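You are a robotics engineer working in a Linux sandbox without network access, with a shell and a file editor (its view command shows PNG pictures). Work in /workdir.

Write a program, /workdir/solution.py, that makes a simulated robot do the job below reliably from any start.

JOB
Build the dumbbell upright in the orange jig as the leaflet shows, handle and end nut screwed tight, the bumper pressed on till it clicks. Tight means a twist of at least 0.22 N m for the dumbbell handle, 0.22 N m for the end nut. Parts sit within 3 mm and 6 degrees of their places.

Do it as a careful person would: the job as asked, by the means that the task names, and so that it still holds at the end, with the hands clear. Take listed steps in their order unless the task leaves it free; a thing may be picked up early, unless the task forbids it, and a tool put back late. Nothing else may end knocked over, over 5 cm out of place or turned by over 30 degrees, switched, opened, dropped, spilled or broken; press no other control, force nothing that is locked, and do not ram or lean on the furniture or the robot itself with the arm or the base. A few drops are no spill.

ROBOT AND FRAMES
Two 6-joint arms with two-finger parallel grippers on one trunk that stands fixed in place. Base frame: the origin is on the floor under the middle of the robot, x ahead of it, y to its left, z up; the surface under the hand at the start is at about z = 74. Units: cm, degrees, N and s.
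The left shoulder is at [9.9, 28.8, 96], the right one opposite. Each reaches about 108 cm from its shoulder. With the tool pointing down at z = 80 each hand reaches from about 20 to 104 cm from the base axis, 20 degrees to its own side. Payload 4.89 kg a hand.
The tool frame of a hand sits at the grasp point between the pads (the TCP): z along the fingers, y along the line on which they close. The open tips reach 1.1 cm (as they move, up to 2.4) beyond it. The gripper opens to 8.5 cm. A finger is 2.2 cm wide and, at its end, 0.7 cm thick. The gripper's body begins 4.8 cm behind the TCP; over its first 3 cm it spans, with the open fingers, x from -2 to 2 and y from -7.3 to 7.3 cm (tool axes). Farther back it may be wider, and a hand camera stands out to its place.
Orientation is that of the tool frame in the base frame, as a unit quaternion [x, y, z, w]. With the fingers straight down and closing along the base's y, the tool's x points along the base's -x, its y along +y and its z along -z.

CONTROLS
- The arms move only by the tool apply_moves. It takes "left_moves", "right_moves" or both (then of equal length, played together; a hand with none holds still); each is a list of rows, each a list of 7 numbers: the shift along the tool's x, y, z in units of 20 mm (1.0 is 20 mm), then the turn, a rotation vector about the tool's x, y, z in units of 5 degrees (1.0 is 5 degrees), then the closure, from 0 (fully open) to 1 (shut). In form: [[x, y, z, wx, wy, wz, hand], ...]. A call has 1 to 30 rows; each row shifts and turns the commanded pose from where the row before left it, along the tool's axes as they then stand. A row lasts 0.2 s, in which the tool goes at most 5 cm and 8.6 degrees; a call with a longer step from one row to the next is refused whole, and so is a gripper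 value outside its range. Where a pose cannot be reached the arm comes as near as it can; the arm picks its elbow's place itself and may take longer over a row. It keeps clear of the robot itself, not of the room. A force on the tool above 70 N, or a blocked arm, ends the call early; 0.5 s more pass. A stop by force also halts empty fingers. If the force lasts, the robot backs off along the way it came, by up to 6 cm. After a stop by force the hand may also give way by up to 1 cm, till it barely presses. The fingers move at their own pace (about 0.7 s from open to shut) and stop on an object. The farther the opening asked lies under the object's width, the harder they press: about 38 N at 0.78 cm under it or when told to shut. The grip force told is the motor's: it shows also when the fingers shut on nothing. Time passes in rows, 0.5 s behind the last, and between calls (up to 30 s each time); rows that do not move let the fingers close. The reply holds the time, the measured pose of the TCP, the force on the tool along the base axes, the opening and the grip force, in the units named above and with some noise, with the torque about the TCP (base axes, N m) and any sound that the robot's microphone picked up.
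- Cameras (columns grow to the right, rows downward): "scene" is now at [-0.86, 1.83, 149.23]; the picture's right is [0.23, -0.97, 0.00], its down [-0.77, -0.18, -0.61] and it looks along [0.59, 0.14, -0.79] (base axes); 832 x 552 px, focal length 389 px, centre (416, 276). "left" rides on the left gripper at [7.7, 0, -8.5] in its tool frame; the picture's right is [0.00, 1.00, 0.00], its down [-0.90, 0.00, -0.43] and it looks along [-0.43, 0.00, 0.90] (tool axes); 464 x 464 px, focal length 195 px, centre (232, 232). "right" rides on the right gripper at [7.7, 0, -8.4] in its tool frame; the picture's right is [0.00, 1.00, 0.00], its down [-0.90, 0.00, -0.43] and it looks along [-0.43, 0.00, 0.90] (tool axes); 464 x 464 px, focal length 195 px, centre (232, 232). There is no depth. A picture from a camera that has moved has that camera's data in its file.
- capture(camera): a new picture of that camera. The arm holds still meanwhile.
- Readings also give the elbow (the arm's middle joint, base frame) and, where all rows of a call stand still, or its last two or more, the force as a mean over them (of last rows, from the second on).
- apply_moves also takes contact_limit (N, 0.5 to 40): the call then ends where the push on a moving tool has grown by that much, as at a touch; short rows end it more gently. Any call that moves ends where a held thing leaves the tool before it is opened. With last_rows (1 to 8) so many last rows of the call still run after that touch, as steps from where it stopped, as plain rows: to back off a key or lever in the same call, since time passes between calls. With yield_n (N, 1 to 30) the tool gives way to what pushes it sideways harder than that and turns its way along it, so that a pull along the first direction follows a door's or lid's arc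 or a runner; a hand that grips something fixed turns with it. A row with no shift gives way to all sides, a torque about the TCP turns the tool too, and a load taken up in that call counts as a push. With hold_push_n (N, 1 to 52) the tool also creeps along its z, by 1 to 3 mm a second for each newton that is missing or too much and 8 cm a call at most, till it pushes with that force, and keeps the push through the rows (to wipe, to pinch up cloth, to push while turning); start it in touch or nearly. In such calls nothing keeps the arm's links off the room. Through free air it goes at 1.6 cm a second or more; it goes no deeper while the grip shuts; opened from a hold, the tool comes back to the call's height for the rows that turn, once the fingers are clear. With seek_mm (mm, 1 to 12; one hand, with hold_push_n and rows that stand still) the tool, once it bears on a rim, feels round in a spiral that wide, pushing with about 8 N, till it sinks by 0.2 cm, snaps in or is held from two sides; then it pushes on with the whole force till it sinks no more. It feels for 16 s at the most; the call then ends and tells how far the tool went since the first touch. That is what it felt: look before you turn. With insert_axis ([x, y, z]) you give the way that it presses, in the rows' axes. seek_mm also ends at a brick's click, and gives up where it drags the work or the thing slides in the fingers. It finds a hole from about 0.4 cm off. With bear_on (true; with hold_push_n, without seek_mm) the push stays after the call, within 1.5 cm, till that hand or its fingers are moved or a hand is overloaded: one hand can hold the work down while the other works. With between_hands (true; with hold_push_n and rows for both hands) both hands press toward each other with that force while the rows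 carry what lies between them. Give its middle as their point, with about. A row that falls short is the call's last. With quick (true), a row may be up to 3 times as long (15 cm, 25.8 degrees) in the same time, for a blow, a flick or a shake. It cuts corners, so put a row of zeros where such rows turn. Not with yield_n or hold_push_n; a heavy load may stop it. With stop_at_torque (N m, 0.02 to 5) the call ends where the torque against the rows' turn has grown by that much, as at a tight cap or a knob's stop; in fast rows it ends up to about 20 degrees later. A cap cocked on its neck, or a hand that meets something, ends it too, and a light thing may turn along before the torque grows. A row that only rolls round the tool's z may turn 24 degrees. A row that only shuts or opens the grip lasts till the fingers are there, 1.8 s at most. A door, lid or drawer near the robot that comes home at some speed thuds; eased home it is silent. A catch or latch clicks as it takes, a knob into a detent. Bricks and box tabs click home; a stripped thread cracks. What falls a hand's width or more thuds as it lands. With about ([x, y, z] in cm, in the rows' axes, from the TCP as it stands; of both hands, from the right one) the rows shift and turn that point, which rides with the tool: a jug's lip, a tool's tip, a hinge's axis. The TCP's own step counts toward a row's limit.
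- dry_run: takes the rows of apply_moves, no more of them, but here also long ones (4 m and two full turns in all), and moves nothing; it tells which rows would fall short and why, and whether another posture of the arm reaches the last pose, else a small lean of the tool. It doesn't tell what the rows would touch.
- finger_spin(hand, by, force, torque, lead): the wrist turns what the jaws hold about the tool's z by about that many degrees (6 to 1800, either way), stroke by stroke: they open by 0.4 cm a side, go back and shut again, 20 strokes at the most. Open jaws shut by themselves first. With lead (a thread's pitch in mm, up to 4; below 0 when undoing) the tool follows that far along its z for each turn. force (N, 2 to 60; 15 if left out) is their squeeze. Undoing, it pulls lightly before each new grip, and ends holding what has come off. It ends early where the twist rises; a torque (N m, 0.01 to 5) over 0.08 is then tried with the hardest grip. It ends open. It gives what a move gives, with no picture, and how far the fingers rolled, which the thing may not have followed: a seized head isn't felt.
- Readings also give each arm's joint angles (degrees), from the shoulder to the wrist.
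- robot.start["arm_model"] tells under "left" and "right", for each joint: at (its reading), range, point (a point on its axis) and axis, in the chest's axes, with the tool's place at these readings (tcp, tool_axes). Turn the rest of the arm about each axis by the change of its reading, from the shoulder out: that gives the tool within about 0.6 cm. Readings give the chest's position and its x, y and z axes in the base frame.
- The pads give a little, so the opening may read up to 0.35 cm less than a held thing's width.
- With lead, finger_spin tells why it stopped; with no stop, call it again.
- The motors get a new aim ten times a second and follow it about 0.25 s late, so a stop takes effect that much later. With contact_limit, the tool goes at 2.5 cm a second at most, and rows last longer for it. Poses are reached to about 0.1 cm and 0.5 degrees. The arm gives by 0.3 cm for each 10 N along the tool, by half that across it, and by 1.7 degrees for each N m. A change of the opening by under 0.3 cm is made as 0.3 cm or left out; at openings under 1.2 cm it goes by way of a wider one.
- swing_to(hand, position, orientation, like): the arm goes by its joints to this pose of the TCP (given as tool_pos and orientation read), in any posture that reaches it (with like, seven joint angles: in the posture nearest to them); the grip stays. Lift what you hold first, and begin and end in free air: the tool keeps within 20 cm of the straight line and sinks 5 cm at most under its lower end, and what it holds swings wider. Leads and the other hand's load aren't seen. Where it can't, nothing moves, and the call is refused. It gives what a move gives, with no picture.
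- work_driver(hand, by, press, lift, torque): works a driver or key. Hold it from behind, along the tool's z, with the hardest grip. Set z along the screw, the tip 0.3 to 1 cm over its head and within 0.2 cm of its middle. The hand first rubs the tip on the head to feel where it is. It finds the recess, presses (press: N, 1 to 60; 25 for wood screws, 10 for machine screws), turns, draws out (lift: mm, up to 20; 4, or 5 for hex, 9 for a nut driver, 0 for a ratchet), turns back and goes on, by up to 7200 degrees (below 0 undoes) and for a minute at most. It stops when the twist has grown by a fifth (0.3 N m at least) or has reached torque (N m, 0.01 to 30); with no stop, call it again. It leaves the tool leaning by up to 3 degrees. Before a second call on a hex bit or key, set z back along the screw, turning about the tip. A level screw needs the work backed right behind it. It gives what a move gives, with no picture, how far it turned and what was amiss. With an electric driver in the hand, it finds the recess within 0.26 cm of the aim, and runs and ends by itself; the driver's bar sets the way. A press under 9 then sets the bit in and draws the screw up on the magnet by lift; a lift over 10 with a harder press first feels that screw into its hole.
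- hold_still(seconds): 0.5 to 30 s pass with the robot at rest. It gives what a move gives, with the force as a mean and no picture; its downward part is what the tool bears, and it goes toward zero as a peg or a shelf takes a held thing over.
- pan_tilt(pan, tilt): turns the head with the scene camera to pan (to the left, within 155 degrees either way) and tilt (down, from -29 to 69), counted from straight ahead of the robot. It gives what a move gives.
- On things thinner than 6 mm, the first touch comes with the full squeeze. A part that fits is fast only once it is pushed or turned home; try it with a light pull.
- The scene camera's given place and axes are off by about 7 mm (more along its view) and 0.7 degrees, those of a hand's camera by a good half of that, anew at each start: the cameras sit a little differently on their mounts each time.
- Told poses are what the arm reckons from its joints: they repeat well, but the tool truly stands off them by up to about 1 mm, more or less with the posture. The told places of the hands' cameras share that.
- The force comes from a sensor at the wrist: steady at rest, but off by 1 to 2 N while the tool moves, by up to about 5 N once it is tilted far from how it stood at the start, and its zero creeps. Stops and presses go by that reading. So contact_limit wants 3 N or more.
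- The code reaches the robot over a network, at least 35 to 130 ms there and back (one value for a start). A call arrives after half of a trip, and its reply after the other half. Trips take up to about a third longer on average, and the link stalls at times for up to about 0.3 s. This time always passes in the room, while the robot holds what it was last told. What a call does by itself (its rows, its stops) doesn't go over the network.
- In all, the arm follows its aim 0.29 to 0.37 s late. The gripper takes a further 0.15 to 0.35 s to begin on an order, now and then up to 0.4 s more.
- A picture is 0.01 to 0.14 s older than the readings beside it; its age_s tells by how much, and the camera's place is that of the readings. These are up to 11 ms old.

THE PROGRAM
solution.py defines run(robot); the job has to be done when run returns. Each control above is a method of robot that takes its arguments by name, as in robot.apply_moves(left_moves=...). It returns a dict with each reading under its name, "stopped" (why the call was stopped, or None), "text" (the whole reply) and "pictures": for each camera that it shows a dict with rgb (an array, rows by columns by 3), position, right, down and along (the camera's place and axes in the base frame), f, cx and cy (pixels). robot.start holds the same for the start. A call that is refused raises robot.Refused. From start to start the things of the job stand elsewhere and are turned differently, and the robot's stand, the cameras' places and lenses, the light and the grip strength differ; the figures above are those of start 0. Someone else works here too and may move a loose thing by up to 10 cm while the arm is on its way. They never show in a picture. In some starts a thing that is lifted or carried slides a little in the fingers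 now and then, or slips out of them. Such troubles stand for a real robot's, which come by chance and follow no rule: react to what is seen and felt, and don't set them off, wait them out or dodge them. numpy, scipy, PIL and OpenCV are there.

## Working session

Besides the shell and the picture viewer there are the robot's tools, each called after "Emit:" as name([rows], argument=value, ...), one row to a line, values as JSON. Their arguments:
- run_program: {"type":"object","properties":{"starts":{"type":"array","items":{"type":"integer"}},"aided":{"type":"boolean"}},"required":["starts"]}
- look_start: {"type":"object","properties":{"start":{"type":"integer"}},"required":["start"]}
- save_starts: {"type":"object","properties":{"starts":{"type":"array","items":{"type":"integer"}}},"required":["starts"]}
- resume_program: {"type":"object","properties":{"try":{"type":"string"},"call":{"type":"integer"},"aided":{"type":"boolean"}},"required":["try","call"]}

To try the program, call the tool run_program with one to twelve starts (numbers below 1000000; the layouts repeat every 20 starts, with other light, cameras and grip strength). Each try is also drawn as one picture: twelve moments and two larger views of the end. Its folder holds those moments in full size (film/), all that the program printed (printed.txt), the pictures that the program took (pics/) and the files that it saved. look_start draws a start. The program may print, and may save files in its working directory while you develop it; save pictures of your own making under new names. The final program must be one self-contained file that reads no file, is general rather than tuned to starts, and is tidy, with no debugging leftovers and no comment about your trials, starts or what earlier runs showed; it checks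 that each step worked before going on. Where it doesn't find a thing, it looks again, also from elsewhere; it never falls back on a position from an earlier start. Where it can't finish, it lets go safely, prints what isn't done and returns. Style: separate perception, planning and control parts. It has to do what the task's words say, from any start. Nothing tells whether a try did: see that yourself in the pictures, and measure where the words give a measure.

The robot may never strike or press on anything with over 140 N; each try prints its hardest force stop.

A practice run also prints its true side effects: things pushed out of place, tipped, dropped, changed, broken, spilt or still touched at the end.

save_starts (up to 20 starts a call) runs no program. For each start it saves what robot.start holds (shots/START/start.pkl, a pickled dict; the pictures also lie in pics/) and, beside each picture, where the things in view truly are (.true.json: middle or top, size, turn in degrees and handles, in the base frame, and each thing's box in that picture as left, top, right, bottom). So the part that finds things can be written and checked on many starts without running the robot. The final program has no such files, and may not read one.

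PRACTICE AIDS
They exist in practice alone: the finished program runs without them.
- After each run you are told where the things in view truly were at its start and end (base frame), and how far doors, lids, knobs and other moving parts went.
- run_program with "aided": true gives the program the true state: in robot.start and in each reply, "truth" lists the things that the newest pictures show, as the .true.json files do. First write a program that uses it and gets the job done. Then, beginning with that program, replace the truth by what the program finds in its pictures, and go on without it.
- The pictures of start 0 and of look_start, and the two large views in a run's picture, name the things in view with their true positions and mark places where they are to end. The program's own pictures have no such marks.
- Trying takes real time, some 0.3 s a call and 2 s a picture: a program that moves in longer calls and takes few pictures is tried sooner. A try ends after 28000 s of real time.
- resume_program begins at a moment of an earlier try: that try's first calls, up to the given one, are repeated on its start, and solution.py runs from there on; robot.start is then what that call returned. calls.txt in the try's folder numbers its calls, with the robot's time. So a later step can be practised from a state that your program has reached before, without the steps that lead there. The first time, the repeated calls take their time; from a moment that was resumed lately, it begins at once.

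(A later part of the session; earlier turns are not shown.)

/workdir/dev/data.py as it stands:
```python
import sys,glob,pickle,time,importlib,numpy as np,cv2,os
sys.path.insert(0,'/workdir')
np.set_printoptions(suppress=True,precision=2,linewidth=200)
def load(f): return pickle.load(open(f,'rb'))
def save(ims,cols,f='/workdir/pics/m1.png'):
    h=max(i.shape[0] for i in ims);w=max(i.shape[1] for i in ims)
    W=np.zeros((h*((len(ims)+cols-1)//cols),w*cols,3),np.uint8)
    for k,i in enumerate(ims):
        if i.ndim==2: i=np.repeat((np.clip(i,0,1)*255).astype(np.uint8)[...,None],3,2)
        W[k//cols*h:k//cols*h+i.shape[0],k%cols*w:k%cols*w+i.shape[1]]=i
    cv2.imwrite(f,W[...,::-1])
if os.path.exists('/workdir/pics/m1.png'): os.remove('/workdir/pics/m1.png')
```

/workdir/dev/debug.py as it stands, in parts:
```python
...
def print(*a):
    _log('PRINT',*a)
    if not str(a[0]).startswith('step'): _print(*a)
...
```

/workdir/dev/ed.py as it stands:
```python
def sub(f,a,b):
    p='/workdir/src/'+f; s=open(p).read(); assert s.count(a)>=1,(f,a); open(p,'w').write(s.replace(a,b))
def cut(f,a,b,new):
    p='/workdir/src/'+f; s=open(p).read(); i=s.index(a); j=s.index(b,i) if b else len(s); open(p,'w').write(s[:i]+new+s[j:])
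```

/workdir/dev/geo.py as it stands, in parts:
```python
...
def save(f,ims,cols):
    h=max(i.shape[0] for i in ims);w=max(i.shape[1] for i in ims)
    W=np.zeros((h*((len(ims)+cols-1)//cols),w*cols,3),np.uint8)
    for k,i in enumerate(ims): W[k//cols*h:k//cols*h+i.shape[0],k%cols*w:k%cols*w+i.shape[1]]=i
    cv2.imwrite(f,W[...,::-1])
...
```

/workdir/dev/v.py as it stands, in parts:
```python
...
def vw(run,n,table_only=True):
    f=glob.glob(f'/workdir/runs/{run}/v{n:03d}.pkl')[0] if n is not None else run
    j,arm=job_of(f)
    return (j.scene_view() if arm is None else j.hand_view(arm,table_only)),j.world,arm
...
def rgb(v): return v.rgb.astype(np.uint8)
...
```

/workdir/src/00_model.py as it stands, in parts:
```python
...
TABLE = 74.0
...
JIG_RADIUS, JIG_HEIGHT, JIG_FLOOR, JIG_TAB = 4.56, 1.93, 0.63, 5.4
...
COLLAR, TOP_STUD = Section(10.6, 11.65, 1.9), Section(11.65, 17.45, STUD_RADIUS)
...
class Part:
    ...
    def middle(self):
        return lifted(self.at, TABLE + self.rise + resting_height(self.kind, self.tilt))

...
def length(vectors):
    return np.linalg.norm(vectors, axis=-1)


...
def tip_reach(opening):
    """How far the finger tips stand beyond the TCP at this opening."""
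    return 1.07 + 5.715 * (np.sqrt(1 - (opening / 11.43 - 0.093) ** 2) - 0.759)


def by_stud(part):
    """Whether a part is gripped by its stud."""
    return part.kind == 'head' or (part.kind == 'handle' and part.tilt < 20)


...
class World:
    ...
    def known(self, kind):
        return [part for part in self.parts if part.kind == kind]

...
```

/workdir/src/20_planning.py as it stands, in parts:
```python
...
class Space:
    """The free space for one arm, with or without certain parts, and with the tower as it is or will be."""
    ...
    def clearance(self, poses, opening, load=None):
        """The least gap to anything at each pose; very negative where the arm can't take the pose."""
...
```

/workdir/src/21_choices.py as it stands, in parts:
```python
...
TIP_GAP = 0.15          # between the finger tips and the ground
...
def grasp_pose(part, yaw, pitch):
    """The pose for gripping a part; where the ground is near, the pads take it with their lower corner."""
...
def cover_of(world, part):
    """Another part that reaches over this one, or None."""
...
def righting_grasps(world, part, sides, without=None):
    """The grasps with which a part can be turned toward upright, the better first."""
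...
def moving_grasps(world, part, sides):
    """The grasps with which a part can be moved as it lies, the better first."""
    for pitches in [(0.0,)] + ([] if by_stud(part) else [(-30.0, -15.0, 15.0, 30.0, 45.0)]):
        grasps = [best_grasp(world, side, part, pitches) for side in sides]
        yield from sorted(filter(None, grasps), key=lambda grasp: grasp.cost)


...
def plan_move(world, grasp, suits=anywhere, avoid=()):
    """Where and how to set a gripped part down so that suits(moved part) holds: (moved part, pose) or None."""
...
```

```bash
cd /workdir && cat src/20_planning.py src/21_choices.py
```

```text
# ======================================================================================
# Planning
# ======================================================================================

SIDES = {'left': 1, 'right': -1}
ARM_BASE = np.array([6.0, 42.0, 96.0])
UPPER_ARM, FOREARM, WRIST_LINK, TOOL_LENGTH, WRIST_OFFSET = 42.5, 39.2, 10.0, 24.2, 13.4
LINK_RADIUS, LOOK_DISTANCE, CARRY_LIFT = 6.0, 9.0, 4.8
CLEAR_HEIGHT = TABLE + 31.0

Posture = namedtuple('Posture', 'ok heading stretch roll shoulder elbow forearm_end wrist hand')


def park_pose(side):
    return np.array([36.0, 36.0 * SIDES[side], 120.0, 0.0, 0.0])


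def tool_axes(poses):
    """The tool's axes (as columns) at these poses."""
    yaw, pitch = np.radians(poses[..., 3]), np.radians(poses[..., 4])
    c, s, cp, sp = np.cos(yaw), np.sin(yaw), np.cos(pitch), np.sin(pitch)
    return np.stack([np.stack([-c * cp, -s * cp, sp], -1), np.stack([-s, c, 0 * c], -1),
                     np.stack([-c * sp, -s * sp, -cp], -1)], -1)


def backed(poses, distance):
    """Poses drawn back along the tool's axis."""
    poses = np.array(poses, float)
    poses[..., :3] -= distance * tool_axes(poses)[..., 2]
    return poses


def raised(poses, distance):
    return poses + np.array([0, 0, distance, 0, 0])


def posture(side, poses):
    """The elbow-up posture of an arm at each of these poses."""
    poses = np.atleast_2d(poses)
    sign, axes = SIDES[side], tool_axes(poses)
    base = ARM_BASE * [1, sign, 1]
    hand = poses[:, :3] - TOOL_LENGTH * axes[:, :, 2]
    level = hand[:, :2] - base[:2]
    heading = bearing(level) + sign * np.degrees(np.arcsin(WRIST_OFFSET / np.maximum(length(level), WRIST_OFFSET)))
    ahead, aside = lifted(unit(heading), 0.0), lifted(unit(heading + 90), 0.0)
    link = np.cross(axes[:, :, 2], aside)
    bend = np.maximum(length(link), 1e-6)
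    link /= bend[:, None]
    wrist = hand - WRIST_LINK * link
    out, up = ((wrist - base) * ahead).sum(1), wrist[:, 2] - base[2]
    stretch = np.hypot(out, up)
    slope = np.arctan2(up, out) + np.arccos(
        np.clip((UPPER_ARM ** 2 + stretch ** 2 - FOREARM ** 2) / (2 * UPPER_ARM * stretch), -1, 1))
    elbow = base + UPPER_ARM * (np.cos(slope)[:, None] * ahead + np.sin(slope)[:, None] * UP)
    roll = np.degrees(np.arctan2(-(link * axes[:, :, 1]).sum(1), -(link * axes[:, :, 0]).sum(1)))
    ok = (stretch < 80.6) & (stretch > 22) & (bend > 0.5) & (np.abs(roll) < 166) & ((link * ahead).sum(1) > 0.2)
    return Posture(ok, heading, stretch, roll, base - sign * WRIST_OFFSET * aside, elbow,
                   wrist + sign * WRIST_OFFSET * aside, wrist, hand)


def heading_at(side, xy):
    """The yaw at which a hand over this place has its last joint in the middle of its range."""
    return float(posture(side, np.array([*xy, TABLE, 0.0, 0.0])).heading[0])


def between(a, b, count):
    return [a + (b - a) * t for t in np.linspace(0, 1, count)]


def finger_spheres(opening):
    """The fingers as spheres (x, y, z, radius) in the tool frame."""
    half, tip = opening / 2, tip_reach(opening)
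    one = [(x, half + out, tip - back, radius) for out, back, radius, xs in
           ((0.38, 0.4, 0.4, (-0.75, 0, 0.75)), (0.45, 1.2, 0.5, (-0.65, 0.65)), (0.7, 2.3, 0.8, (-0.5, 0.5)),
            (1.0, 3.6, 1.2, (-0.4, 0.4)), (1.4, 5.2, 1.7, (0,))) for x in xs]
    one += [(0, 3.3 + 0.25 * opening, -6.5, 2.2), (0, 3.5 + 0.12 * opening, -9.0, 2.4)]
    return np.array([(x, side * y, z, radius) for x, y, z, radius in one for side in (1, -1)])


HAND_SPHERES = np.array([(0, 0, -7.6, 2.8), (0, 0, -9.5, 4.0), (0, 0, -12.5, 4.4), (0, 0, -15.5, 4.6),
                         (0, 0, -19.0, 4.8), (8.2, 0, -10.0, 3.4), (5.0, 0, -12.5, 3.0)])


def body_spheres(side, poses, opening, load=None):
    """Centres (per pose) and radii of spheres that cover hand, load and arm."""
    poses = np.atleast_2d(poses)
    arm = posture(side, poses)
    tool = np.concatenate([finger_spheres(opening), HAND_SPHERES] + ([] if load is None else [load]))
    centres = poses[:, None, :3] + np.einsum('nij,kj->nki', tool_axes(poses), tool[:, :3])
    links = (between(arm.hand, arm.wrist, 3) + between(arm.wrist, arm.forearm_end, 4)[1:]
             + between(arm.forearm_end, arm.elbow, 9)[1:])
    return (np.concatenate([centres, np.stack(links, 1)], 1),
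            np.concatenate([tool[:, 3], np.full(len(links), LINK_RADIUS)]))


def arm_cover(side, pose, opening, load=None):
    """Spheres that cover all that a camera may see of an arm."""
    centres, radii = body_spheres(side, pose, opening, load)
    arm = posture(side, pose)
    offset = arm.shoulder[0] - ARM_BASE * [1, SIDES[side], 1]
    upper = between(arm.shoulder[0] - offset, arm.shoulder[0], 3) + between(arm.shoulder[0], arm.elbow[0] + offset, 8)
    return np.vstack([centres[0], upper, arm.elbow]), np.r_[radii * 1.3 + 0.1, np.full(len(upper) + 1, 10.0)]


def load_spheres(part, pose):
    """A loose part as spheres in the frame of a tool that grips it at this pose."""
    centres, radii = part_spheres(part)
    return np.column_stack([(centres - pose[:3]) @ tool_axes(pose), radii])


def sliding_load(part, pose):
    """The same, with the room that a long part takes if it slides in the fingers."""
    load = load_spheres(part, pose)
    return np.vstack([load + [0, 0, slide, 0] for slide in np.linspace(0, slide_room(part.kind) - SLIDE, 3)])


class Space:
    """The free space for one arm, with or without certain parts, and with the tower as it is or will be."""

    def __init__(self, world, side, without=None, built=None):
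        self.world, self.side = world, side
        loose = [c for part in world.parts if part is not without for c in outline(part)]
        self.cylinders = np.array(loose + [(x, y, r + 0.3, top) for x, y, r, top in world.tower(built)])
        other = 'left' if side == 'right' else 'right'
        self.other_arm = body_spheres(other, park_pose(other), 8.5)[0][0, -20:]

    def clearance(self, poses, opening, load=None):
        """The least gap to anything at each pose; very negative where the arm can't take the pose."""
        centres, radii = body_spheres(self.side, poses, opening, load)
        level = length(centres[:, :, None, :2] - self.cylinders[:, :2]) - self.cylinders[:, 2]
        gap = corner_gap(level, centres[:, :, None, 2] - self.cylinders[:, 3]).min(2)
        gap = np.minimum(gap, leaflet_gap(self.world.leaflet, centres) - np.where(radii > 1, 1.2, 0.5))
        gap = np.minimum(gap, length(centres[:, :, None] - self.other_arm).min(2) - 7.0)
        gap = np.minimum(gap, np.where(radii > 2, centres[..., 2] - TABLE, np.inf))
        return np.where(posture(self.side, poses).ok, (gap - radii - 0.5 * (radii > 2)).min(1), -50.0)

    def approach_clearance(self, poses, opening, load=None):
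        """The least gap at each pose, on the way to it along the tool's axis, and on the lift from it."""
        ways = [backed(poses, LOOK_DISTANCE * t) for t in (0, 0.15, 0.5, 1)] + [raised(poses, CARRY_LIFT)]
        return np.min([self.clearance(way, opening, load) for way in ways], 0)

    def overhang(self, poses):
        """By how much the hand, and the hand with the wrist, come too near to where walls may be."""
        centres, radii = body_spheres(self.side, poses, FULL_OPENING)
        beyond = np.maximum(radii + 1.5 - self.world.inside_walls(centres), 0)
        return beyond[:, radii < LINK_RADIUS].max(1), beyond[:, :-8].max(1)

    def route(self, start, goal, opening, load=None):
        """The poses to pass on a free way from start to goal; a load is kept low for as long as may be."""
        need = min(1.2, self.clearance(np.array([start, goal]), opening, load).min() - 0.15)
        if need < -10:
            raise Trouble('a pose is out of reach')
        high = max(start[2], goal[2], CLEAR_HEIGHT if load is None else CLEAR_HEIGHT + max(load[:, 2].max() - 2, 0))
        a, b = start[:3], goal[:3]
        ways = [[a, b]] + [[a, lifted(a[:2], z), lifted(b[:2], z), b] for z in np.linspace(max(a[2], b[2]), high, 4)]
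        round_jig = self.world.jig + 9.0 * unit(np.arange(0, 360, 30))
        for via in [a[:2], b[:2], *round_jig, *table_grid(self.world, 7.0, 14.0)]:
            ways.append([a, lifted(via, a[2]), lifted(via, b[2]), b])
            ways.append([a, lifted(via, a[2]), lifted(via, high), lifted(b[:2], high), b])
            ways.append([a, lifted(a[:2], high), lifted(via, high), lifted(via, b[2]), b])
        ways = [np.array(way) for way in ways]
        for way in sorted(ways, key=lambda way: self.way_cost(way, load is not None)):
            for poses in turning_ways(way, start, goal):
                if self.clearance(sample_way(poses), opening, load).min() >= need:
                    return poses[1:]
        raise Trouble('no free way for the arm')

    def way_cost(self, way, loaded):
        """Short ways are better; a load should not be high up, least of all over other things or near an edge."""
        legs = length(np.diff(way, axis=0))
        cost = legs.sum() + 6.0 * (legs > 0.1).sum()
        if loaded:
            points = np.array([p for a, b in zip(way, way[1:]) for p in between(a, b, 9)[1::2]])
            things = (length(points[:, None, :2] - self.cylinders[:, :2]) - self.cylinders[:, 2]).min(1)
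            exposed = (np.maximum(18 - self.world.inside_table(points[:, :2]), 0) + 2 * np.clip(5 - things, 0, 3)
                       + np.maximum(16 - leaflet_gap(self.world.leaflet, lifted(points[:, :2], TABLE)), 0))
            fall = np.maximum(points[:, 2] - TABLE - 6, 0)
            cost += (np.repeat(legs, 4) / 4 * fall * (0.25 + 0.04 * exposed)).sum()
        return cost


def corner_gap(a, b):
    """The distance to a solid whose two bounding faces are a and b away (negative inside)."""
    return np.hypot(np.maximum(a, 0), np.maximum(b, 0)) + np.minimum(np.maximum(a, b), 0)


def leaflet_gap(leaflet, points):
    offset, height = points[..., :2] - leaflet[:2], points[..., 2] - TABLE
    depth, slant = offset @ unit(leaflet[2]), np.hypot(LEAFLET_LEAN, LEAFLET_HEIGHT)
    across = np.maximum.reduce([(height * LEAFLET_LEAN - depth * LEAFLET_HEIGHT) / slant,
                                depth - LEAFLET_DEPTH, height - LEAFLET_HEIGHT])
    return corner_gap(across, np.abs(offset @ unit(leaflet[2] + 90)) - LEAFLET_WIDTH / 2)


def turning_ways(way, start, goal):
    """Poses along a way of points: turning all along it, or on one leg only."""
    way = way[np.r_[True, length(np.diff(way, axis=0)) > 0.1]]
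    if len(way) < 3:
        return [np.array([start, goal])]
    run = np.r_[0, np.cumsum(length(np.diff(way, axis=0)))]
    shares = [run / run[-1]]
    if np.abs(goal[3:] - start[3:]).max() > 15:
        shares += [np.arange(len(way)) > leg for leg in range(len(way) - 1)]
    return [np.column_stack([way, start[3:] + np.outer(share, goal[3:] - start[3:])]) for share in shares]


def sample_way(poses):
    samples = []
    for a, b in zip(poses, poses[1:]):
        samples += between(a, b, 2 + int(max(length(b[:3] - a[:3]) / 1.5, np.abs(b[3:] - a[3:]).max() / 8)))
    return np.array(samples)


# ---- choosing grasps and places ----

# `turn` is the change of pitch between taking a part and setting it down
Grasp = namedtuple('Grasp', 'part side pose opening turn gap cost')
PAD_HALF, PAD_DEPTH = 1.1, 1.2      # half the width of a pad, and how far the tips should go past a part's middle
TIP_GAP = 0.15          # between the finger tips and the ground
LOOK_ASIDE = 7.7        # how far past the stud the tool is when its camera is right over it
HOVER = 0.4             # how far above a stud a part is brought, were it to slide as far as it can
DRAG = 6.0              # how far a part that can't be gripped is drawn
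LEAST_GAP = 0.05


def grasp_pose(part, yaw, pitch):
    """The pose for gripping a part; where the ground is near, the pads take it with their lower corner."""
    point = part.point(COLLAR.end + 1.5) if part.kind == 'handle' and by_stud(part) else part.middle
    room = point[2] - TABLE - part.rise - TIP_GAP
    if part.kind not in ('head', 'handle'):
        room = min(room - 0.15 * (part.rise > 0), PAD_DEPTH if part.tilt > 30 else 0.7)
    cos, sin = np.abs(unit(pitch))
    aside = PAD_HALF * max(1 - room / (PAD_DEPTH * cos + PAD_HALF * sin), 0) * min(abs(pitch) / 35, 1)
    depth = min((room - (PAD_HALF - aside) * sin) / cos, PAD_DEPTH)
    pose = np.array([*point, yaw, pitch])
    pose[:3] -= tool_axes(pose) @ [-np.sign(pitch) * aside, 0, tip_reach(grip_width(part)) - depth]
    return pose


def grasp_openings(part):
    """The openings with which a part may be approached, the better first."""
    if part.kind in ('head', 'handle'):
        return [5.4, 4.6]
    width = 2 * SHAPES[part.kind].radius if part.askew else grip_width(part)
    return [width + 1.7, width + 0.9]


def cover_of(world, part):
    """Another part that reaches over this one, or None."""
    for other in world.parts:
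        if other is not part and not other.stands and other.middle[2] > part.middle[2] - 1.5 * part.stands:
            if any(length(np.subtract(a[:2], b[:2])) < a[2] + b[2] - 0.25 for a in outline(part) for b in outline(other)):
                return other
    return None


def righting_turn(part):
    """By how much a part is turned toward upright in one go; all but the handle tip the last of the way themselves."""
    return part.tilt if part.kind == 'handle' or part.tilt < 30 else float(np.clip(part.tilt - 28, 30, 85))


def release_opening(grasp):
    return FULL_OPENING if grasp.part.askew else max(grasp.opening, 6.0)


def grasp_angles(part, heading, pitches, turn):
    """The (yaw, pitch, turn) of the grasps worth trying.  A leaning part is taken from its two sides."""
    if 0 < part.tilt < 180:
        slack = [0] if part.tilt > 30 else [0, 25, -25]
        ways = [(part.yaw + back + off, sense) for back, sense in ((0, -1), (180, 1)) for off in slack]
    else:
        yaws = part.yaw + np.arange(30, 390, 60) if part.kind == 'nut' else heading + np.arange(-150, 151, 10)
        ways = list(itertools.product(yaws, (-1, 1) if turn else (0,)))
    return np.array([(heading + wrap(yaw - heading), pitch, sense * turn) for yaw, sense in ways for pitch in pitches])


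def best_grasp(world, side, part, pitches=(0.0,), turn=0.0, built=None, without=None):
    """The best grasp of this arm on a part at one of these pitches, or None."""
    if cover_of(world, without or part):
        return None
    angles = grasp_angles(part, heading_at(side, part.at), pitches, turn)
    poses = np.array([grasp_pose(part, yaw, pitch) for yaw, pitch, _ in angles])
    space, arm = Space(world, side, without or part, built), posture(side, poses)
    liked_roll = 70 if part.kind in ('handle', 'nut') and part.stands else 0
    ends = np.array([angles[:, 1], angles[:, 1] + angles[:, 2]])
    hand_out, arm_out = np.maximum(space.overhang(poses), space.overhang(backed(poses, LOOK_DISTANCE)))
    effort = (np.abs(arm.roll - liked_roll) / 60 + np.abs(ends - 0.1 * turn).max(0) / 10
              + np.maximum(arm.stretch - 76, 0) / 2 + arm_out)
    feasible = (ends[1] > (-46 if part.kind == 'handle' else -36)) & (ends[1] < 61) & (hand_out == 0)
    best = None
    for rank, opening in enumerate(grasp_openings(part)):
        gap = np.where(feasible, space.approach_clearance(poses, opening), -1.0)
        cost = effort + 2.0 * rank + 8 * np.maximum(0.8 - gap, 0) + 0.7 * np.maximum(2.5 - gap, 0)
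        i = np.argmin(np.where(gap > LEAST_GAP, cost, np.inf))
        if gap[i] > LEAST_GAP and (best is None or cost[i] < best.cost):
            best = Grasp(part, side, poses[i], opening, angles[i, 2], gap[i], cost[i])
    return best


def station(world, side, step, yaws=None):
    """The pose in which this arm holds part number `step` over its stud, or None if it can't work there."""
    part, heading = Part(LEAFLET_ORDER[step], world.jig), heading_at(side, world.jig)
    space = Space(world, side, built=step)
    for yaw in heading + np.array([0, 40, -40, 80, -80]) if yaws is None else yaws:
        held = grasp_pose(part, yaw, 0.0)
        pose = raised(held, stud_tip(step) + slide_room(part.kind) + HOVER - TABLE)
        poses = np.array([pose, stack_look(world, step, yaw), raised(pose, 2.0)])
        if (space.clearance(poses[::2], grip_width(part), load_spheres(part, held)).min() > 0.6
                and space.clearance(poses, FULL_OPENING).min() > 0.6 and posture(side, poses).stretch.max() < 79.5):
            return pose
    return None


def stack_look(world, step, yaw):
    """The pose from which a hand's camera looks straight down on the first `step` parts."""
    return np.array([*(world.jig + LOOK_ASIDE * unit(yaw)), stud_tip(step) + 3.8, yaw, 0.0])


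def station_yaws(world, grasp):
    """Yaws at which to bring a gripped part to the jig, the better first."""
    part, heading, roll = grasp.part, heading_at(grasp.side, world.jig), posture(grasp.side, grasp.pose).roll[0]
    if part.kind == 'head':
        yaws = heading + wrap(grasp.pose[3] - part.yaw + world.jig_yaw + np.arange(0, 360, 60) - heading)
    else:
        yaws = heading + np.arange(-140, 141, 20)
    liked = heading + (140 if part.kind in ('handle', 'nut') else np.clip(roll, -40, 40))
    return yaws[np.argsort(np.abs(yaws - liked))]


def seat_pose(grasp, step, axis, yaw):
    """The pose at which a gripped part would sit in its place round this axis."""
    under = (grasp.part.point(0.0) - grasp.pose[:3]) @ tool_axes(grasp.pose) * [1, 0, 1]
    pose = np.array([*axis, seat_height(step), yaw, 0.0])
    pose[:3] -= tool_axes(pose) @ under
    return pose


def direct_grasp(world, part, step, sides, built=None, without=None):
    """The best upright grasp on a part by an arm that can also fit it as number `step`, or None."""
    grasps = [best_grasp(world, side, part, built=built, without=without)
              for side in sides if part.stands and station(world, side, step) is not None]
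    return min(filter(None, grasps), key=lambda grasp: grasp.cost, default=None)


def easy_later(world, part, sides, without=None):
    """Whether a part can be taken with room to spare once the handle stands in the jig."""
    step = len(LEAFLET_ORDER) - 1 - LEAFLET_ORDER[::-1].index(part.kind)
    grasp = direct_grasp(world, part, step, sides, built=step, without=without)
    return grasp is not None and grasp.gap > 0.3


def is_seated(part, world, step):
    """Whether a disc lies in its place as number `step`, or the bumper on the boss."""
    off, above = length(part.at - world.jig), TABLE + part.rise - seat_height(step)
    if part.kind == 'bumper':
        return part.tilt < 8 and off < 0.25 and -0.3 < above < 0.9
    return part.kind in DISCS and part.tilt < 8 and off < 0.45 and abs(above) < 0.45


def choose_part(world, kind, sides):
    """Of two like discs, the lower stack gets the one that would be the harder to take later."""
    parts = world.known(kind)
    if len(parts) == 1:
        return parts[0]
    return min(parts, key=lambda part: (cover_of(world, part) is not None, easy_later(world, part, sides),
                                        -length(part.at - world.jig)))


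def righting_grasps(world, part, sides, without=None):
    """The grasps with which a part can be turned toward upright, the better first."""
    turn = righting_turn(part)
    pitches = (turn / 2,) if part.kind == 'handle' and part.tilt > 60 else np.arange(-30.0, 61.0, 10.0)
    grasps = [best_grasp(world, side, part, pitches, turn, without=without) for side in sides]
    least = LEAST_GAP if part.askew else 0.3
    return sorted((grasp for grasp in grasps if grasp and grasp.gap > least), key=lambda grasp: grasp.cost)


def moving_grasps(world, part, sides):
    """The grasps with which a part can be moved as it lies, the better first."""
    for pitches in [(0.0,)] + ([] if by_stud(part) else [(-30.0, -15.0, 15.0, 30.0, 45.0)]):
        grasps = [best_grasp(world, side, part, pitches) for side in sides]
        yield from sorted(filter(None, grasps), key=lambda grasp: grasp.cost)


def room_at(world, part, xy, avoid=()):
    """How far level points are from the other things on the table, and from the leaflet."""
    things = np.array([c for other in world.parts if other is not part for c in outline(other)]
                      + world.tower() + [(*place, 3.0, TABLE) for place in avoid])
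    return ((length(xy[..., None, :] - things[:, :2]) - things[:, 2]).min(-1),
            leaflet_gap(world.leaflet, lifted(xy, TABLE)))


def free_spots(world, part, room, avoid):
    """Places on the table with about this much free room round them, the better first."""
    grid = table_grid(world, 2.5, 9.0)
    free, leaflet = room_at(world, part, grid, avoid)
    to_jig = length(grid - world.jig)
    cost = (0.15 * length(grid - part.at) + 0.2 * np.abs(to_jig - 20) + 3.0 * np.maximum(room - free, 0)
            + 0.8 * np.maximum(20 - leaflet, 0) + 0.8 * np.maximum(20 - world.inside_table(grid), 0))
    usable = (free > 0.6 * room) & (leaflet > 7) & (to_jig > 12)
    return grid[usable][np.argsort(cost[usable])]


def set_down_at(grasp, xy, yaw):
    """The pose at which a gripped part touches the table at this place, and the part as it then settles."""
    part, pose = grasp.part, np.array([*xy, TABLE, yaw, grasp.pose[4] + grasp.turn])
    carry = tool_axes(pose) @ tool_axes(grasp.pose).T
    axis = carry @ part.axis
    tilt = np.degrees(np.arccos(np.clip(axis[2], -1, 1)))
    pose[:3] += resting_height(part.kind, tilt) * UP - carry @ (part.middle - grasp.pose[:3])
    cos, sin = np.abs(unit(pose[4]))
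    pose[2] = max(pose[2], TABLE + tip_reach(grip_width(part)) * cos + PAD_HALF * sin)
    settled = 0.0 if tilt < 50 else 180.0 if tilt > 130 else 90.0
    moved = Part(part.kind, xy, bearing(axis) if settled == 90 else part.yaw + yaw - grasp.pose[3], settled)
    moved.doubtful = part.askew
    return moved, pose


def anywhere(_):
    return True


def plan_move(world, grasp, suits=anywhere, avoid=()):
    """Where and how to set a gripped part down so that suits(moved part) holds: (moved part, pose) or None."""
    part, side = grasp.part, grasp.side
    space, load, opening = Space(world, side, part), load_spheres(part, grasp.pose), release_opening(grasp)
    room = 10.0 if part.kind == 'handle' or part.tilt > 30 else SHAPES[part.kind].radius + 4.5
    stays_lying = part.tilt > 30 and not grasp.turn
    roll = 0 if abs(grasp.turn) > 30 else np.clip(posture(side, grasp.pose).roll[0], -90, 90)
    rolls = [60, -60, 90, -90, 20, -20, 120, -120] if stays_lying else roll + np.array([0, 25, -25, 50, -50])
    for xy in free_spots(world, part, room, avoid)[:150]:
        options = [set_down_at(grasp, xy, heading_at(side, xy) + roll) for roll in rolls]
        poses = np.array([pose for _, pose in options])
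        gap = np.minimum(space.approach_clearance(poses, opening), space.clearance(poses, opening, load))
        free = (gap > (0.3 if part.askew else 1.0)) & (space.overhang(backed(poses, LOOK_DISTANCE))[1] == 0)
        for i in np.flatnonzero(free)[:8 if stays_lying else 1]:
            if suits(options[i][0]):
                return options[i]
    return None


def plan_drag(world, part, sides):
    """An arm, the pose at which its shut fingers rest on a part, and a shift into the open; or None."""
    centres, radii = part_spheres(part)
    tops = centres[:, 2] + radii
    top = lifted(centres[tops > tops.max() - 0.15, :2].mean(0), tops.max())
    shifts = DRAG * unit(np.arange(0, 360, 15))
    ways = part.at + np.linspace(0.25, 1, 4)[:, None, None] * shifts
    room = np.min([*room_at(world, part, ways), world.inside_table(ways) - 10], 0)
    shift = np.r_[shifts[np.argmax(room.mean(0))], 0, 0, 0]
    options = []
    for side in sides if part.rise < 2.0 else ():
        space, heading = Space(world, side, part), heading_at(side, part.at)
        poses = backed([[*top, heading + turn, pitch] for turn in range(-150, 151, 15) for pitch in (0, -20, 20, 35)],
                       tip_reach(0))
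        gap = np.minimum(space.approach_clearance(poses, 0.0), space.clearance(poses + shift, 0.0))
        hand_out, arm_out = space.overhang(poses)
        cost = np.abs(poses[:, 4]) / 20 + np.abs(poses[:, 3] - heading) / 150 + arm_out - np.minimum(gap, 1.5)
        options += [(cost[i], side, poses[i]) for i in np.flatnonzero((gap > -0.5) & (hand_out == 0))]
    return (*min(options, key=lambda option: option[0])[1:], shift) if options else None


def calibration_poses(world, side):
    """Poses from which this arm's camera sees the jig from many sides, as it will see parts and the stack."""
    space, heading, poses = Space(world, side), heading_at(side, world.jig), []
    for turn, pitch, distance, aside in ((-120, 0, 15, 0), (-100, 0, 5, 1), (-70, 0, 9, 0), (-40, 20, 14, 0),
                                         (0, 0, 5, 1), (20, -25, 14, 0), (60, 20, 12, 0), (100, 0, 5, 1), (120, 0, 10, 0)):
        options = np.array([backed([*(world.jig + aside * LOOK_ASIDE * unit(heading + turn + more)), TABLE + JIG_HEIGHT,
                                    heading + turn + more, pitch - lean], distance + up)
                            for lean in (0, 20, 35) for up in (0, 4) for more in (0, 20, -20)])
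        good = np.flatnonzero(space.clearance(options, FULL_OPENING) > 2.5)
        if len(good):
            poses.append(options[good[0]])
    return poses


def examining_poses(world, sides, point):
    """An arm, and the poses from which its camera sees a point from several sides."""
    def poses_of(side):
        space, heading, poses = Space(world, side), heading_at(side, point[:2]), []
        for turn in (-125, -40, 45, 130):
            options = np.array([backed([*point, heading + turn + more, pitch], distance) for distance in (10, 14, 19)
                                for pitch in (-15, 0, 20, 40) for more in (0, 25, -25)])
            good = np.flatnonzero((space.clearance(options, FULL_OPENING) > 1.8) & (space.overhang(options)[1] == 0))
            poses += [options[i] for i in good[:1]]
        return poses
    nearest_first = sorted(sides, key=lambda side: -SIDES[side] * point[1])
    return max(((side, poses_of(side)) for side in nearest_first), key=lambda option: len(option[1]))


def search_poses(world, sides, start):
    """Arms and poses from which their cameras see the whole table, beginning round a place."""
    for xy in sorted(table_grid(world, 18.0, 12.0), key=lambda xy: length(xy - start)):
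        for side in sorted(sides, key=lambda side: -SIDES[side] * xy[1]):
            pose = np.array([*xy, CLEAR_HEIGHT, heading_at(side, xy), 0.0])
            space = Space(world, side)
            if space.clearance(pose, FULL_OPENING)[0] > 1.5 and space.overhang(pose)[1][0] == 0:
                yield side, pose
                break
```

```bash
cd /workdir && cat dev/v.py; grep -n "view" runs/029_start36/log.txt | sed -n 20,45p
```

```text
import sys,os,glob,pickle,numpy as np,cv2,types
sys.path.insert(0,'/workdir/dev')
from data import load,save
S=types.ModuleType('S'); sys.modules['S']=S
exec(compile(''.join(open(p).read() for p in sorted(glob.glob('/workdir/src/*.py'))),'S','exec'),S.__dict__)
globals().update({k:v for k,v in S.__dict__.items() if not k.startswith('__')})
class FakeArm:
    def __init__(s,side,t,o): s.side=side; s.pose,s.opening,s.position,s.axes=t[:4]; s.mount=o['mount']; s.offset=o['offset']; s.P=o['P']; s.hold=None
    def picture(s): return s.P
class FakeRobot:
    def __init__(s,P): s.P=P
    def capture(s,camera): return {'pictures':{camera:s.P}}
def job_of(f):
    o=load(f); j=Job.__new__(Job); j.world=World(); j.world.__dict__.update(o['world']); j.world.parts=[Part(**({'tilt':90.*p.get('lying',0)}|{k:v for k,v in p.items() if k in Part.__dataclass_fields__})) for p in o['world']['parts']]
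    j.arms={s:FakeArm(s,t,o) for s,t in o['arms'].items()}; j.robot=FakeRobot(o['P']); j.scene_offset=o['offset']; j.sides=['left','right']
    scene=o['P']['rgb'].shape[1]>600
    arm=None if scene else min(j.arms.values(),key=lambda a:np.linalg.norm(a.position-o['P']['position']))
    return j,arm
def vw(run,n,table_only=True):
    f=glob.glob(f'/workdir/runs/{run}/v{n:03d}.pkl')[0] if n is not None else run
    j,arm=job_of(f)
    return (j.scene_view() if arm is None else j.hand_view(arm,table_only)),j.world,arm
def overlay(v,Ps,size=300,pad=10,img=None):
    if not isinstance(Ps,list): Ps=[Ps]
    uv=v.project(Ps[0]); c=(uv.min(0)+uv.max(0))/2; h=int(max((uv.max(0)-uv.min(0)).max()/2+pad,20)); sc=size/(2*h)
    l,t=(c-h).astype(int); M=np.array([[sc,0,(-l+.5)*sc-.5],[0,sc,(-t+.5)*sc-.5]])
    src=v.rgb if img is None else np.repeat(img[...,None],3,2)
    im=cv2.warpAffine(src,M,(size,size),flags=cv2.INTER_CUBIC).clip(0,255).astype(np.uint8)
    for P,col in zip(Ps,[(0,255,255),(255,0,255),(255,255,0)]):
        for u in ((v.project(P)-[l,t]+.5)*sc-.5).round().astype(int):
            if 0<=u[0]<size and 0<=u[1]<size: im[u[1]:u[1]+2,u[0]:u[0]+2]=col
    return im
last={}
_orig=S.fit_edges
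def _spy(views,images,model,start,*a):
    f=_orig(views,images,model,start,*a); last['P']=model(f.state,views[0])[0]; last['P0']=model(start,views[0])[0]; last['f']=f; last['img']=images[0]; return f
S.fit_edges=_spy
def rgb(v): return v.rgb.astype(np.uint8)
def dim(v): return (v.rgb*(0.5+0.5*v.seen[...,None])).astype(np.uint8)
26:  67.0 c45   view 20
29:  72.1 c48   view 21
33:  75.8 c50   view 22
38:  94.6 c62   view 23
42: 100.2 c64   view 24
43: 103.9 c66   view 25
44: 107.6 c68   view 26
45: 111.4 c70   view 27
57: 146.2 c84   view 28
62: 151.0 c86   view 29
63: 154.7 c88   view 30
64: 158.4 c90   view 31
65: 162.1 c92   view 32
70: 174.0 c95   view 33
76: 194.5 c107   view 34
80: 200.2 c109   view 35
81: 203.9 c111   view 36
82: 207.6 c113   view 37
83: 211.3 c115   view 38
90: 219.1 c117   view 39
100: 252.5 c132   view 40
101: 256.2 c134   view 41
102: 259.9 c136   view 42
103: 263.6 c138   view 43
112: 286.3 c145   view 44
113: 290.0 c147   view 45
```

```bash
cd /workdir && cat > dev/t1.py <<'E'
from v import *
ims=[]
for n in (35,36,37,38):
    v,w,a=vw('029_start36',n,False); ims.append(rgb(v))
save(ims,4)
v,w,a=vw('029_start36',39,False)
print(w.jig,w.jig_yaw)
for p in w.parts: print(p)
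E
dev/py dev/t1.py
```

```text
[62.78 13.79] 90.01562056360989
Part(kind='green', at=array([53.57, -4.17]), yaw=np.float64(0.028227390368276255), tilt=0.0, rise=0.0, score=np.float64(1.0), doubtful=False)
Part(kind='green', at=array([79.62, -3.99]), yaw=0.0, tilt=0.0, rise=0.0, score=0.864047646522522, doubtful=False)
Part(kind='yellow', at=array([45.16, 50.52]), yaw=0.0, tilt=0.0, rise=0.0, score=0.8713804483413696, doubtful=False)
Part(kind='yellow', at=array([66.48, 46.5 ]), yaw=0.0, tilt=0.0, rise=0.0, score=0.7800298929214478, doubtful=False)
Part(kind='blue', at=array([49.55,  6.13]), yaw=0.0, tilt=0.0, rise=0.0, score=0.9906120300292969, doubtful=False)
Part(kind='blue', at=array([ 52.38, -14.84]), yaw=np.float64(0.008589725589648626), tilt=0.0, rise=0.0, score=np.float64(1.0), doubtful=False)
Part(kind='red', at=array([69.25, 36.4 ]), yaw=np.float64(0.0003926723054880715), tilt=0.0, rise=0.0, score=np.float64(1.0), doubtful=False)
Part(kind='red', at=array([58.12, 27.58]), yaw=np.float64(0.026705841533863732), tilt=0.0, rise=0.0, score=np.float64(1.0), doubtful=False)
Part(kind='handle', at=array([69.24,  7.24]), yaw=np.float64(177.2608703622778), tilt=90.0, rise=0.0, score=np.float64(0.8478260869565217), doubtful=False)
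Part(kind='nut', at=array([ 77.13, -20.03]), yaw=0.0, tilt=0.0, rise=0.0, score=0.9331424236297607, doubtful=False)
Part(kind='bumper', at=array([68.54, 28.3 ]), yaw=np.float64(3.5312228112178734), tilt=0.0, rise=0.0, score=np.float64(1.0), doubtful=False)
Part(kind='head', at=array([61.86, 11.01]), yaw=np.float64(-108.74071200537905), tilt=90.0, rise=np.float64(0.4623268139513581), score=np.float64(16.459106254577637), doubtful=False)
```

View /workdir/pics/m1.png

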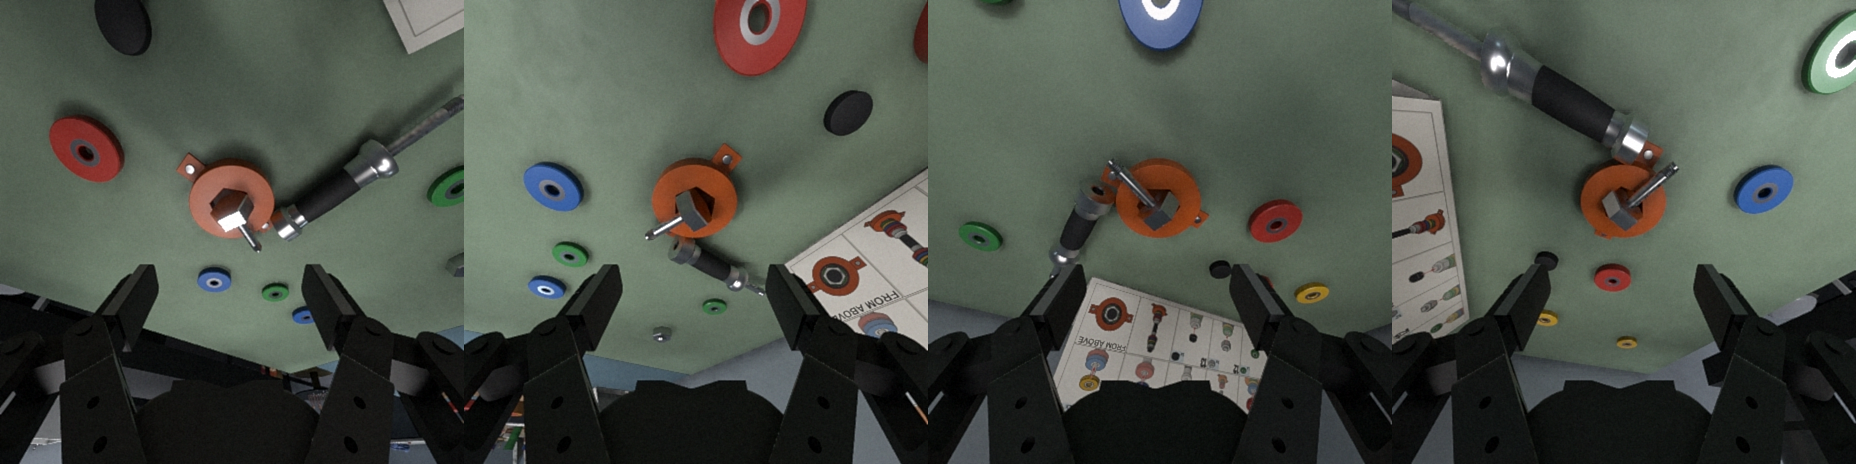

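```bash
cd /workdir && cat > dev/e1.py <<'E'
from ed import *
sub('21_choices.py','''def grasp_pose(part, yaw, pitch):
    """The pose for gripping a part; where the ground is near, the pads take it with their lower corner."""
    point = part.point(COLLAR.end + 1.5) if part.kind == 'handle' and by_stud(part) else part.middle
    room = point[2] - TABLE - part.rise - TIP_GAP
''','''def grasp_pose(part, yaw, pitch, ground=TABLE):
    """The pose for gripping a part; where the ground is near, the pads take it with their lower corner."""
    point = part.point(COLLAR.end + 1.5) if part.kind == 'handle' and by_stud(part) else part.middle
    room = point[2] - max(TABLE + part.rise, ground) - TIP_GAP
''')
sub('21_choices.py','''    poses = np.array([grasp_pose(part, yaw, pitch) for yaw, pitch, _ in angles])
''','''    over_jig = length(part.at - world.jig) < JIG_RADIUS + 1.5 and part.middle[2] > TABLE + JIG_HEIGHT + 0.3
    poses = np.array([grasp_pose(part, yaw, pitch, TABLE + JIG_HEIGHT * over_jig) for yaw, pitch, _ in angles])
''')
E
dev/py dev/e1.py; cat > dev/t1.py <<'E'
from v import *
v,w,a=vw('029_start36',40,False)
p=w.known('head')[0]; print(p)
for g in righting_grasps(w,p,['left','right']): print(g[1:], plan_move(w,g))
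for g in moving_grasps(w,p,['left','right']): print(g[1:], plan_move(w,g))
E
dev/py dev/t1.py; sed -n 84,100p runs/029_start36/log.txt | cut -c1-220
```

```text
Part(kind='head', at=array([57.8 ,  9.93]), yaw=np.float64(-108.74071200537905), tilt=90.0, rise=np.float64(0.4623268139513581), score=np.float64(16.459106254577637), doubtful=True)
 211.3 c115 found ('head', array([61.86, 11.01]), -109, 90, np.float64(0.46), np.float64(16.5))
 211.3 c115   truth ('studded h', [61.8, 11.0, 76.6], 90)
 211.3 c115 advance 0
 211.3 c115 set_right head [61.86 11.01]
 211.3 c115 make_room head [61.86 11.01]
 211.3 c115 take blue [49.55  6.13] left [ 49.55   6.13  76.15 -25.74   0.  ] 7.20 5.40
 219.1 c117   view 39
 227.2 c121   took [49.55  6.16] 0.94 [ 49.56   6.15  76.14 -25.71   0.  ] 5.41 5.47
 227.2 c121 set_down left
 234.9 c125   put [46.55  3.14]
 234.9 c125 advance 0
 234.9 c125 set_right head [61.86 11.01]
 234.9 c125 make_room head [61.86 11.01]
 234.9 c125 drag head [61.86 11.01]
 247.7 c130 advance 0
 247.7 c130 examine head [57.8   9.93]
 252.5 c132   view 40
```

```bash
cd /workdir && sed -i 's/,40,False/,39,False/' dev/t1.py && dev/py dev/t1.py
```

```text
Part(kind='head', at=array([61.86, 11.01]), yaw=np.float64(-108.74071200537905), tilt=90.0, rise=np.float64(0.4623268139513581), score=np.float64(16.459106254577637), doubtful=False)
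```

```bash
cd /workdir && cat > dev/t1.py <<'E'
from v import *
v,w,a=vw('029_start36',39,False)
p=w.known('head')[0]; print(p,p.middle,cover_of(w,p))
sp=Space(w,'left',p)
for yaw in (-109,71):
  for pitch in (-30,-15,0,15,30):
    pose=grasp_pose(p,yaw,pitch,TABLE+JIG_HEIGHT); print(pose.round(2),[sp.clearance(pose,o).round(2) for o in (1.2,3,4.6,5.4)], tip_reach(1.16), tip_reach(4.6))
E
dev/py dev/t1.py
```

```text
Part(kind='head', at=array([61.86, 11.01]), yaw=np.float64(-108.74071200537905), tilt=90.0, rise=np.float64(0.4623268139513581), score=np.float64(16.459106254577637), doubtful=False) [61.86 11.01 76.46] None
[  62.02   11.48   78.75 -109.    -30.  ] [array([0.27]), array([-0.03]), array([-0.53]), array([-0.53])] 2.4471091577081325 2.1667988821156694
[  61.94   11.25   78.73 -109.    -15.  ] [array([0.23]), array([0.07]), array([-0.44]), array([-0.6])] 2.4471091577081325 2.1667988821156694
[  61.86   11.01   78.53 -109.      0.  ] [array([0.15]), array([0.05]), array([-0.33]), array([-0.49])] 2.4471091577081325 2.1667988821156694
[  61.77   10.78   78.73 -109.     15.  ] [array([0.23]), array([0.01]), array([-0.31]), array([-0.5])] 2.4471091577081325 2.1667988821156694
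[  61.69   10.55   78.75 -109.     30.  ] [array([0.27]), array([-0.14]), array([-0.27]), array([-0.49])] 2.4471091577081325 2.1667988821156694
[ 61.69  10.55  78.75  71.   -30.  ] [array([0.27]), array([-0.14]), array([-0.27]), array([-0.49])] 2.4471091577081325 2.1667988821156694
[ 61.77  10.78  78.73  71.   -15.  ] [array([0.23]), array([0.01]), array([-0.31]), array([-0.5])] 2.4471091577081325 2.1667988821156694
[61.86 11.01 78.53 71.    0.  ] [array([0.15]), array([0.05]), array([-0.33]), array([-0.49])] 2.4471091577081325 2.1667988821156694
[61.94 11.25 78.73 71.   15.  ] [array([0.23]), array([0.07]), array([-0.44]), array([-0.6])] 2.4471091577081325 2.1667988821156694
[62.02 11.48 78.75 71.   30.  ] [array([0.27]), array([-0.03]), array([-0.53]), array([-0.53])] 2.4471091577081325 2.1667988821156694
```

```bash
cd /workdir && cat > dev/e1.py <<'E'
from ed import *
sub('21_choices.py','''        return [5.4, 4.6]
''','''        return [5.4, 4.6] + [2.6] * by_stud(part)
''')
E
dev/py dev/e1.py; cat > dev/t1.py <<'E'
from v import *
v,w,a=vw('029_start36',39,False)
p=w.known('head')[0]; print(p)
for g in righting_grasps(w,p,['left','right']): print(g[1:], plan_move(w,g))
for g in moving_grasps(w,p,['left','right']): print(g[1:], plan_move(w,g))
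h=w.known('handle')[0]; print(cover_of(w,h), [g[1:] for g in moving_grasps(w,h,['left','right'])])
E
dev/py dev/t1.py; grep -n "parts\|PRINT" runs/029_start36/log.txt | head -8 | cut -c1-330
```

```text
Part(kind='head', at=array([61.86, 11.01]), yaw=np.float64(-108.74071200537905), tilt=90.0, rise=np.float64(0.4623268139513581), score=np.float64(16.459106254577637), doubtful=False)
('right', array([ 61.8 ,  10.86,  78.68,  71.26, -10.  ]), 2.6, np.float64(62.0), np.float64(0.0995773083586553), np.float64(16.521463530857087)) (Part(kind='head', at=array([66.55, -6.86]), yaw=np.float64(-210.9069938629552), tilt=0.0, rise=0.0, score=0.0, doubtful=np.True_), array([ 68.16,  -7.83,  79.48, -30.91,  52.  ]))
('left', array([ 61.8 ,  10.86,  78.68,  71.26, -10.  ]), 2.6, np.float64(62.0), np.float64(0.0995773083586553), np.float64(17.3999642956254)) (Part(kind='head', at=array([44.05, 18.14]), yaw=np.float64(-194.73439864705722), tilt=0.0, rise=0.0, score=0.0, doubtful=np.True_), array([ 45.87,  17.66,  79.48, -14.73,  52.  ]))
('right', array([61.86, 11.01, 78.53, 71.26,  0.  ]), 2.6, np.float64(0.0), np.float64(0.12857057617318934), np.float64(11.6610392513318)) (Part(kind='head', at=array([66.55, -4.36]), yaw=np.float64(-98.96724361025831), tilt=90.0, rise=0.0, score=0.0, doubtful=np.True_), array([66.55, -4.36, 78.06, 81.03,  0.  ]))
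('left', array([61.86, 11.01, 78.53, 71.26,  0.  ]), 2.6, np.float64(0.0), np.float64(0.12857057617318934), np.float64(12.500943767898864)) (Part(kind='head', at=array([66.55, -4.36]), yaw=np.float64(-147.32107568717333), tilt=90.0, rise=0.0, score=0.0, doubtful=np.True_), array([66.55, -4.36, 78.06, 32.68,  0.  ]))
Part(kind='head', at=array([61.86, 11.01]), yaw=np.float64(-108.74071200537905), tilt=90.0, rise=np.float64(0.4623268139513581), score=np.float64(16.459106254577637), doubtful=False) []
3:   6.1 c5   parts gre[55.  -4.3] gre[81.2 -4.1] yel[46.7 50.4] yel[68.1 46.4] blu[51.1  6. ] blu[ 53.5 -14.9] red[71.6 36.1] red[60.2 27.4] han[72.1  6.6]90 hea[77.4 18.2] nut[ 78.7 -20.2] bum[70.3 27.7]
27:  67.0 c45 PRINT step 1: the head part is not as it was seen
30:  72.1 c48   parts gre[53.4 -4.2] gre[79.6 -4. ] yel[45.2 50.5] yel[66.5 46.5] blu[49.6  6.1] blu[ 51.9 -14.8] red[69.2 36.4] red[58.6 27.5] han[70.3  6.9]90 nut[ 77.1 -20. ] bum[68.6 28.3] hea[69.2 21.2]
35:  88.7 c58 PRINT DROP head [62.73 13.84 86.42] from jig 0.07
36:  90.0 c59 PRINT step 1: the head part slipped out of the fingers
39:  94.6 c62   parts gre[53.4 -4.2] gre[79.6 -4. ] yel[45.2 50.5] yel[66.5 46.5] blu[49.6  6.1] blu[ 51.9 -14.8] red[69.2 36.4] red[58.1 27.6] han[70.1  6.9]90 nut[ 77.1 -20. ] bum[68.5 28.3]
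54: 139.9 c80 PRINT DROP head [66.69 -4.44 89.33] from jig 18.65
55: 141.5 c81 PRINT step 1: the head part slipped out of the fingers
```

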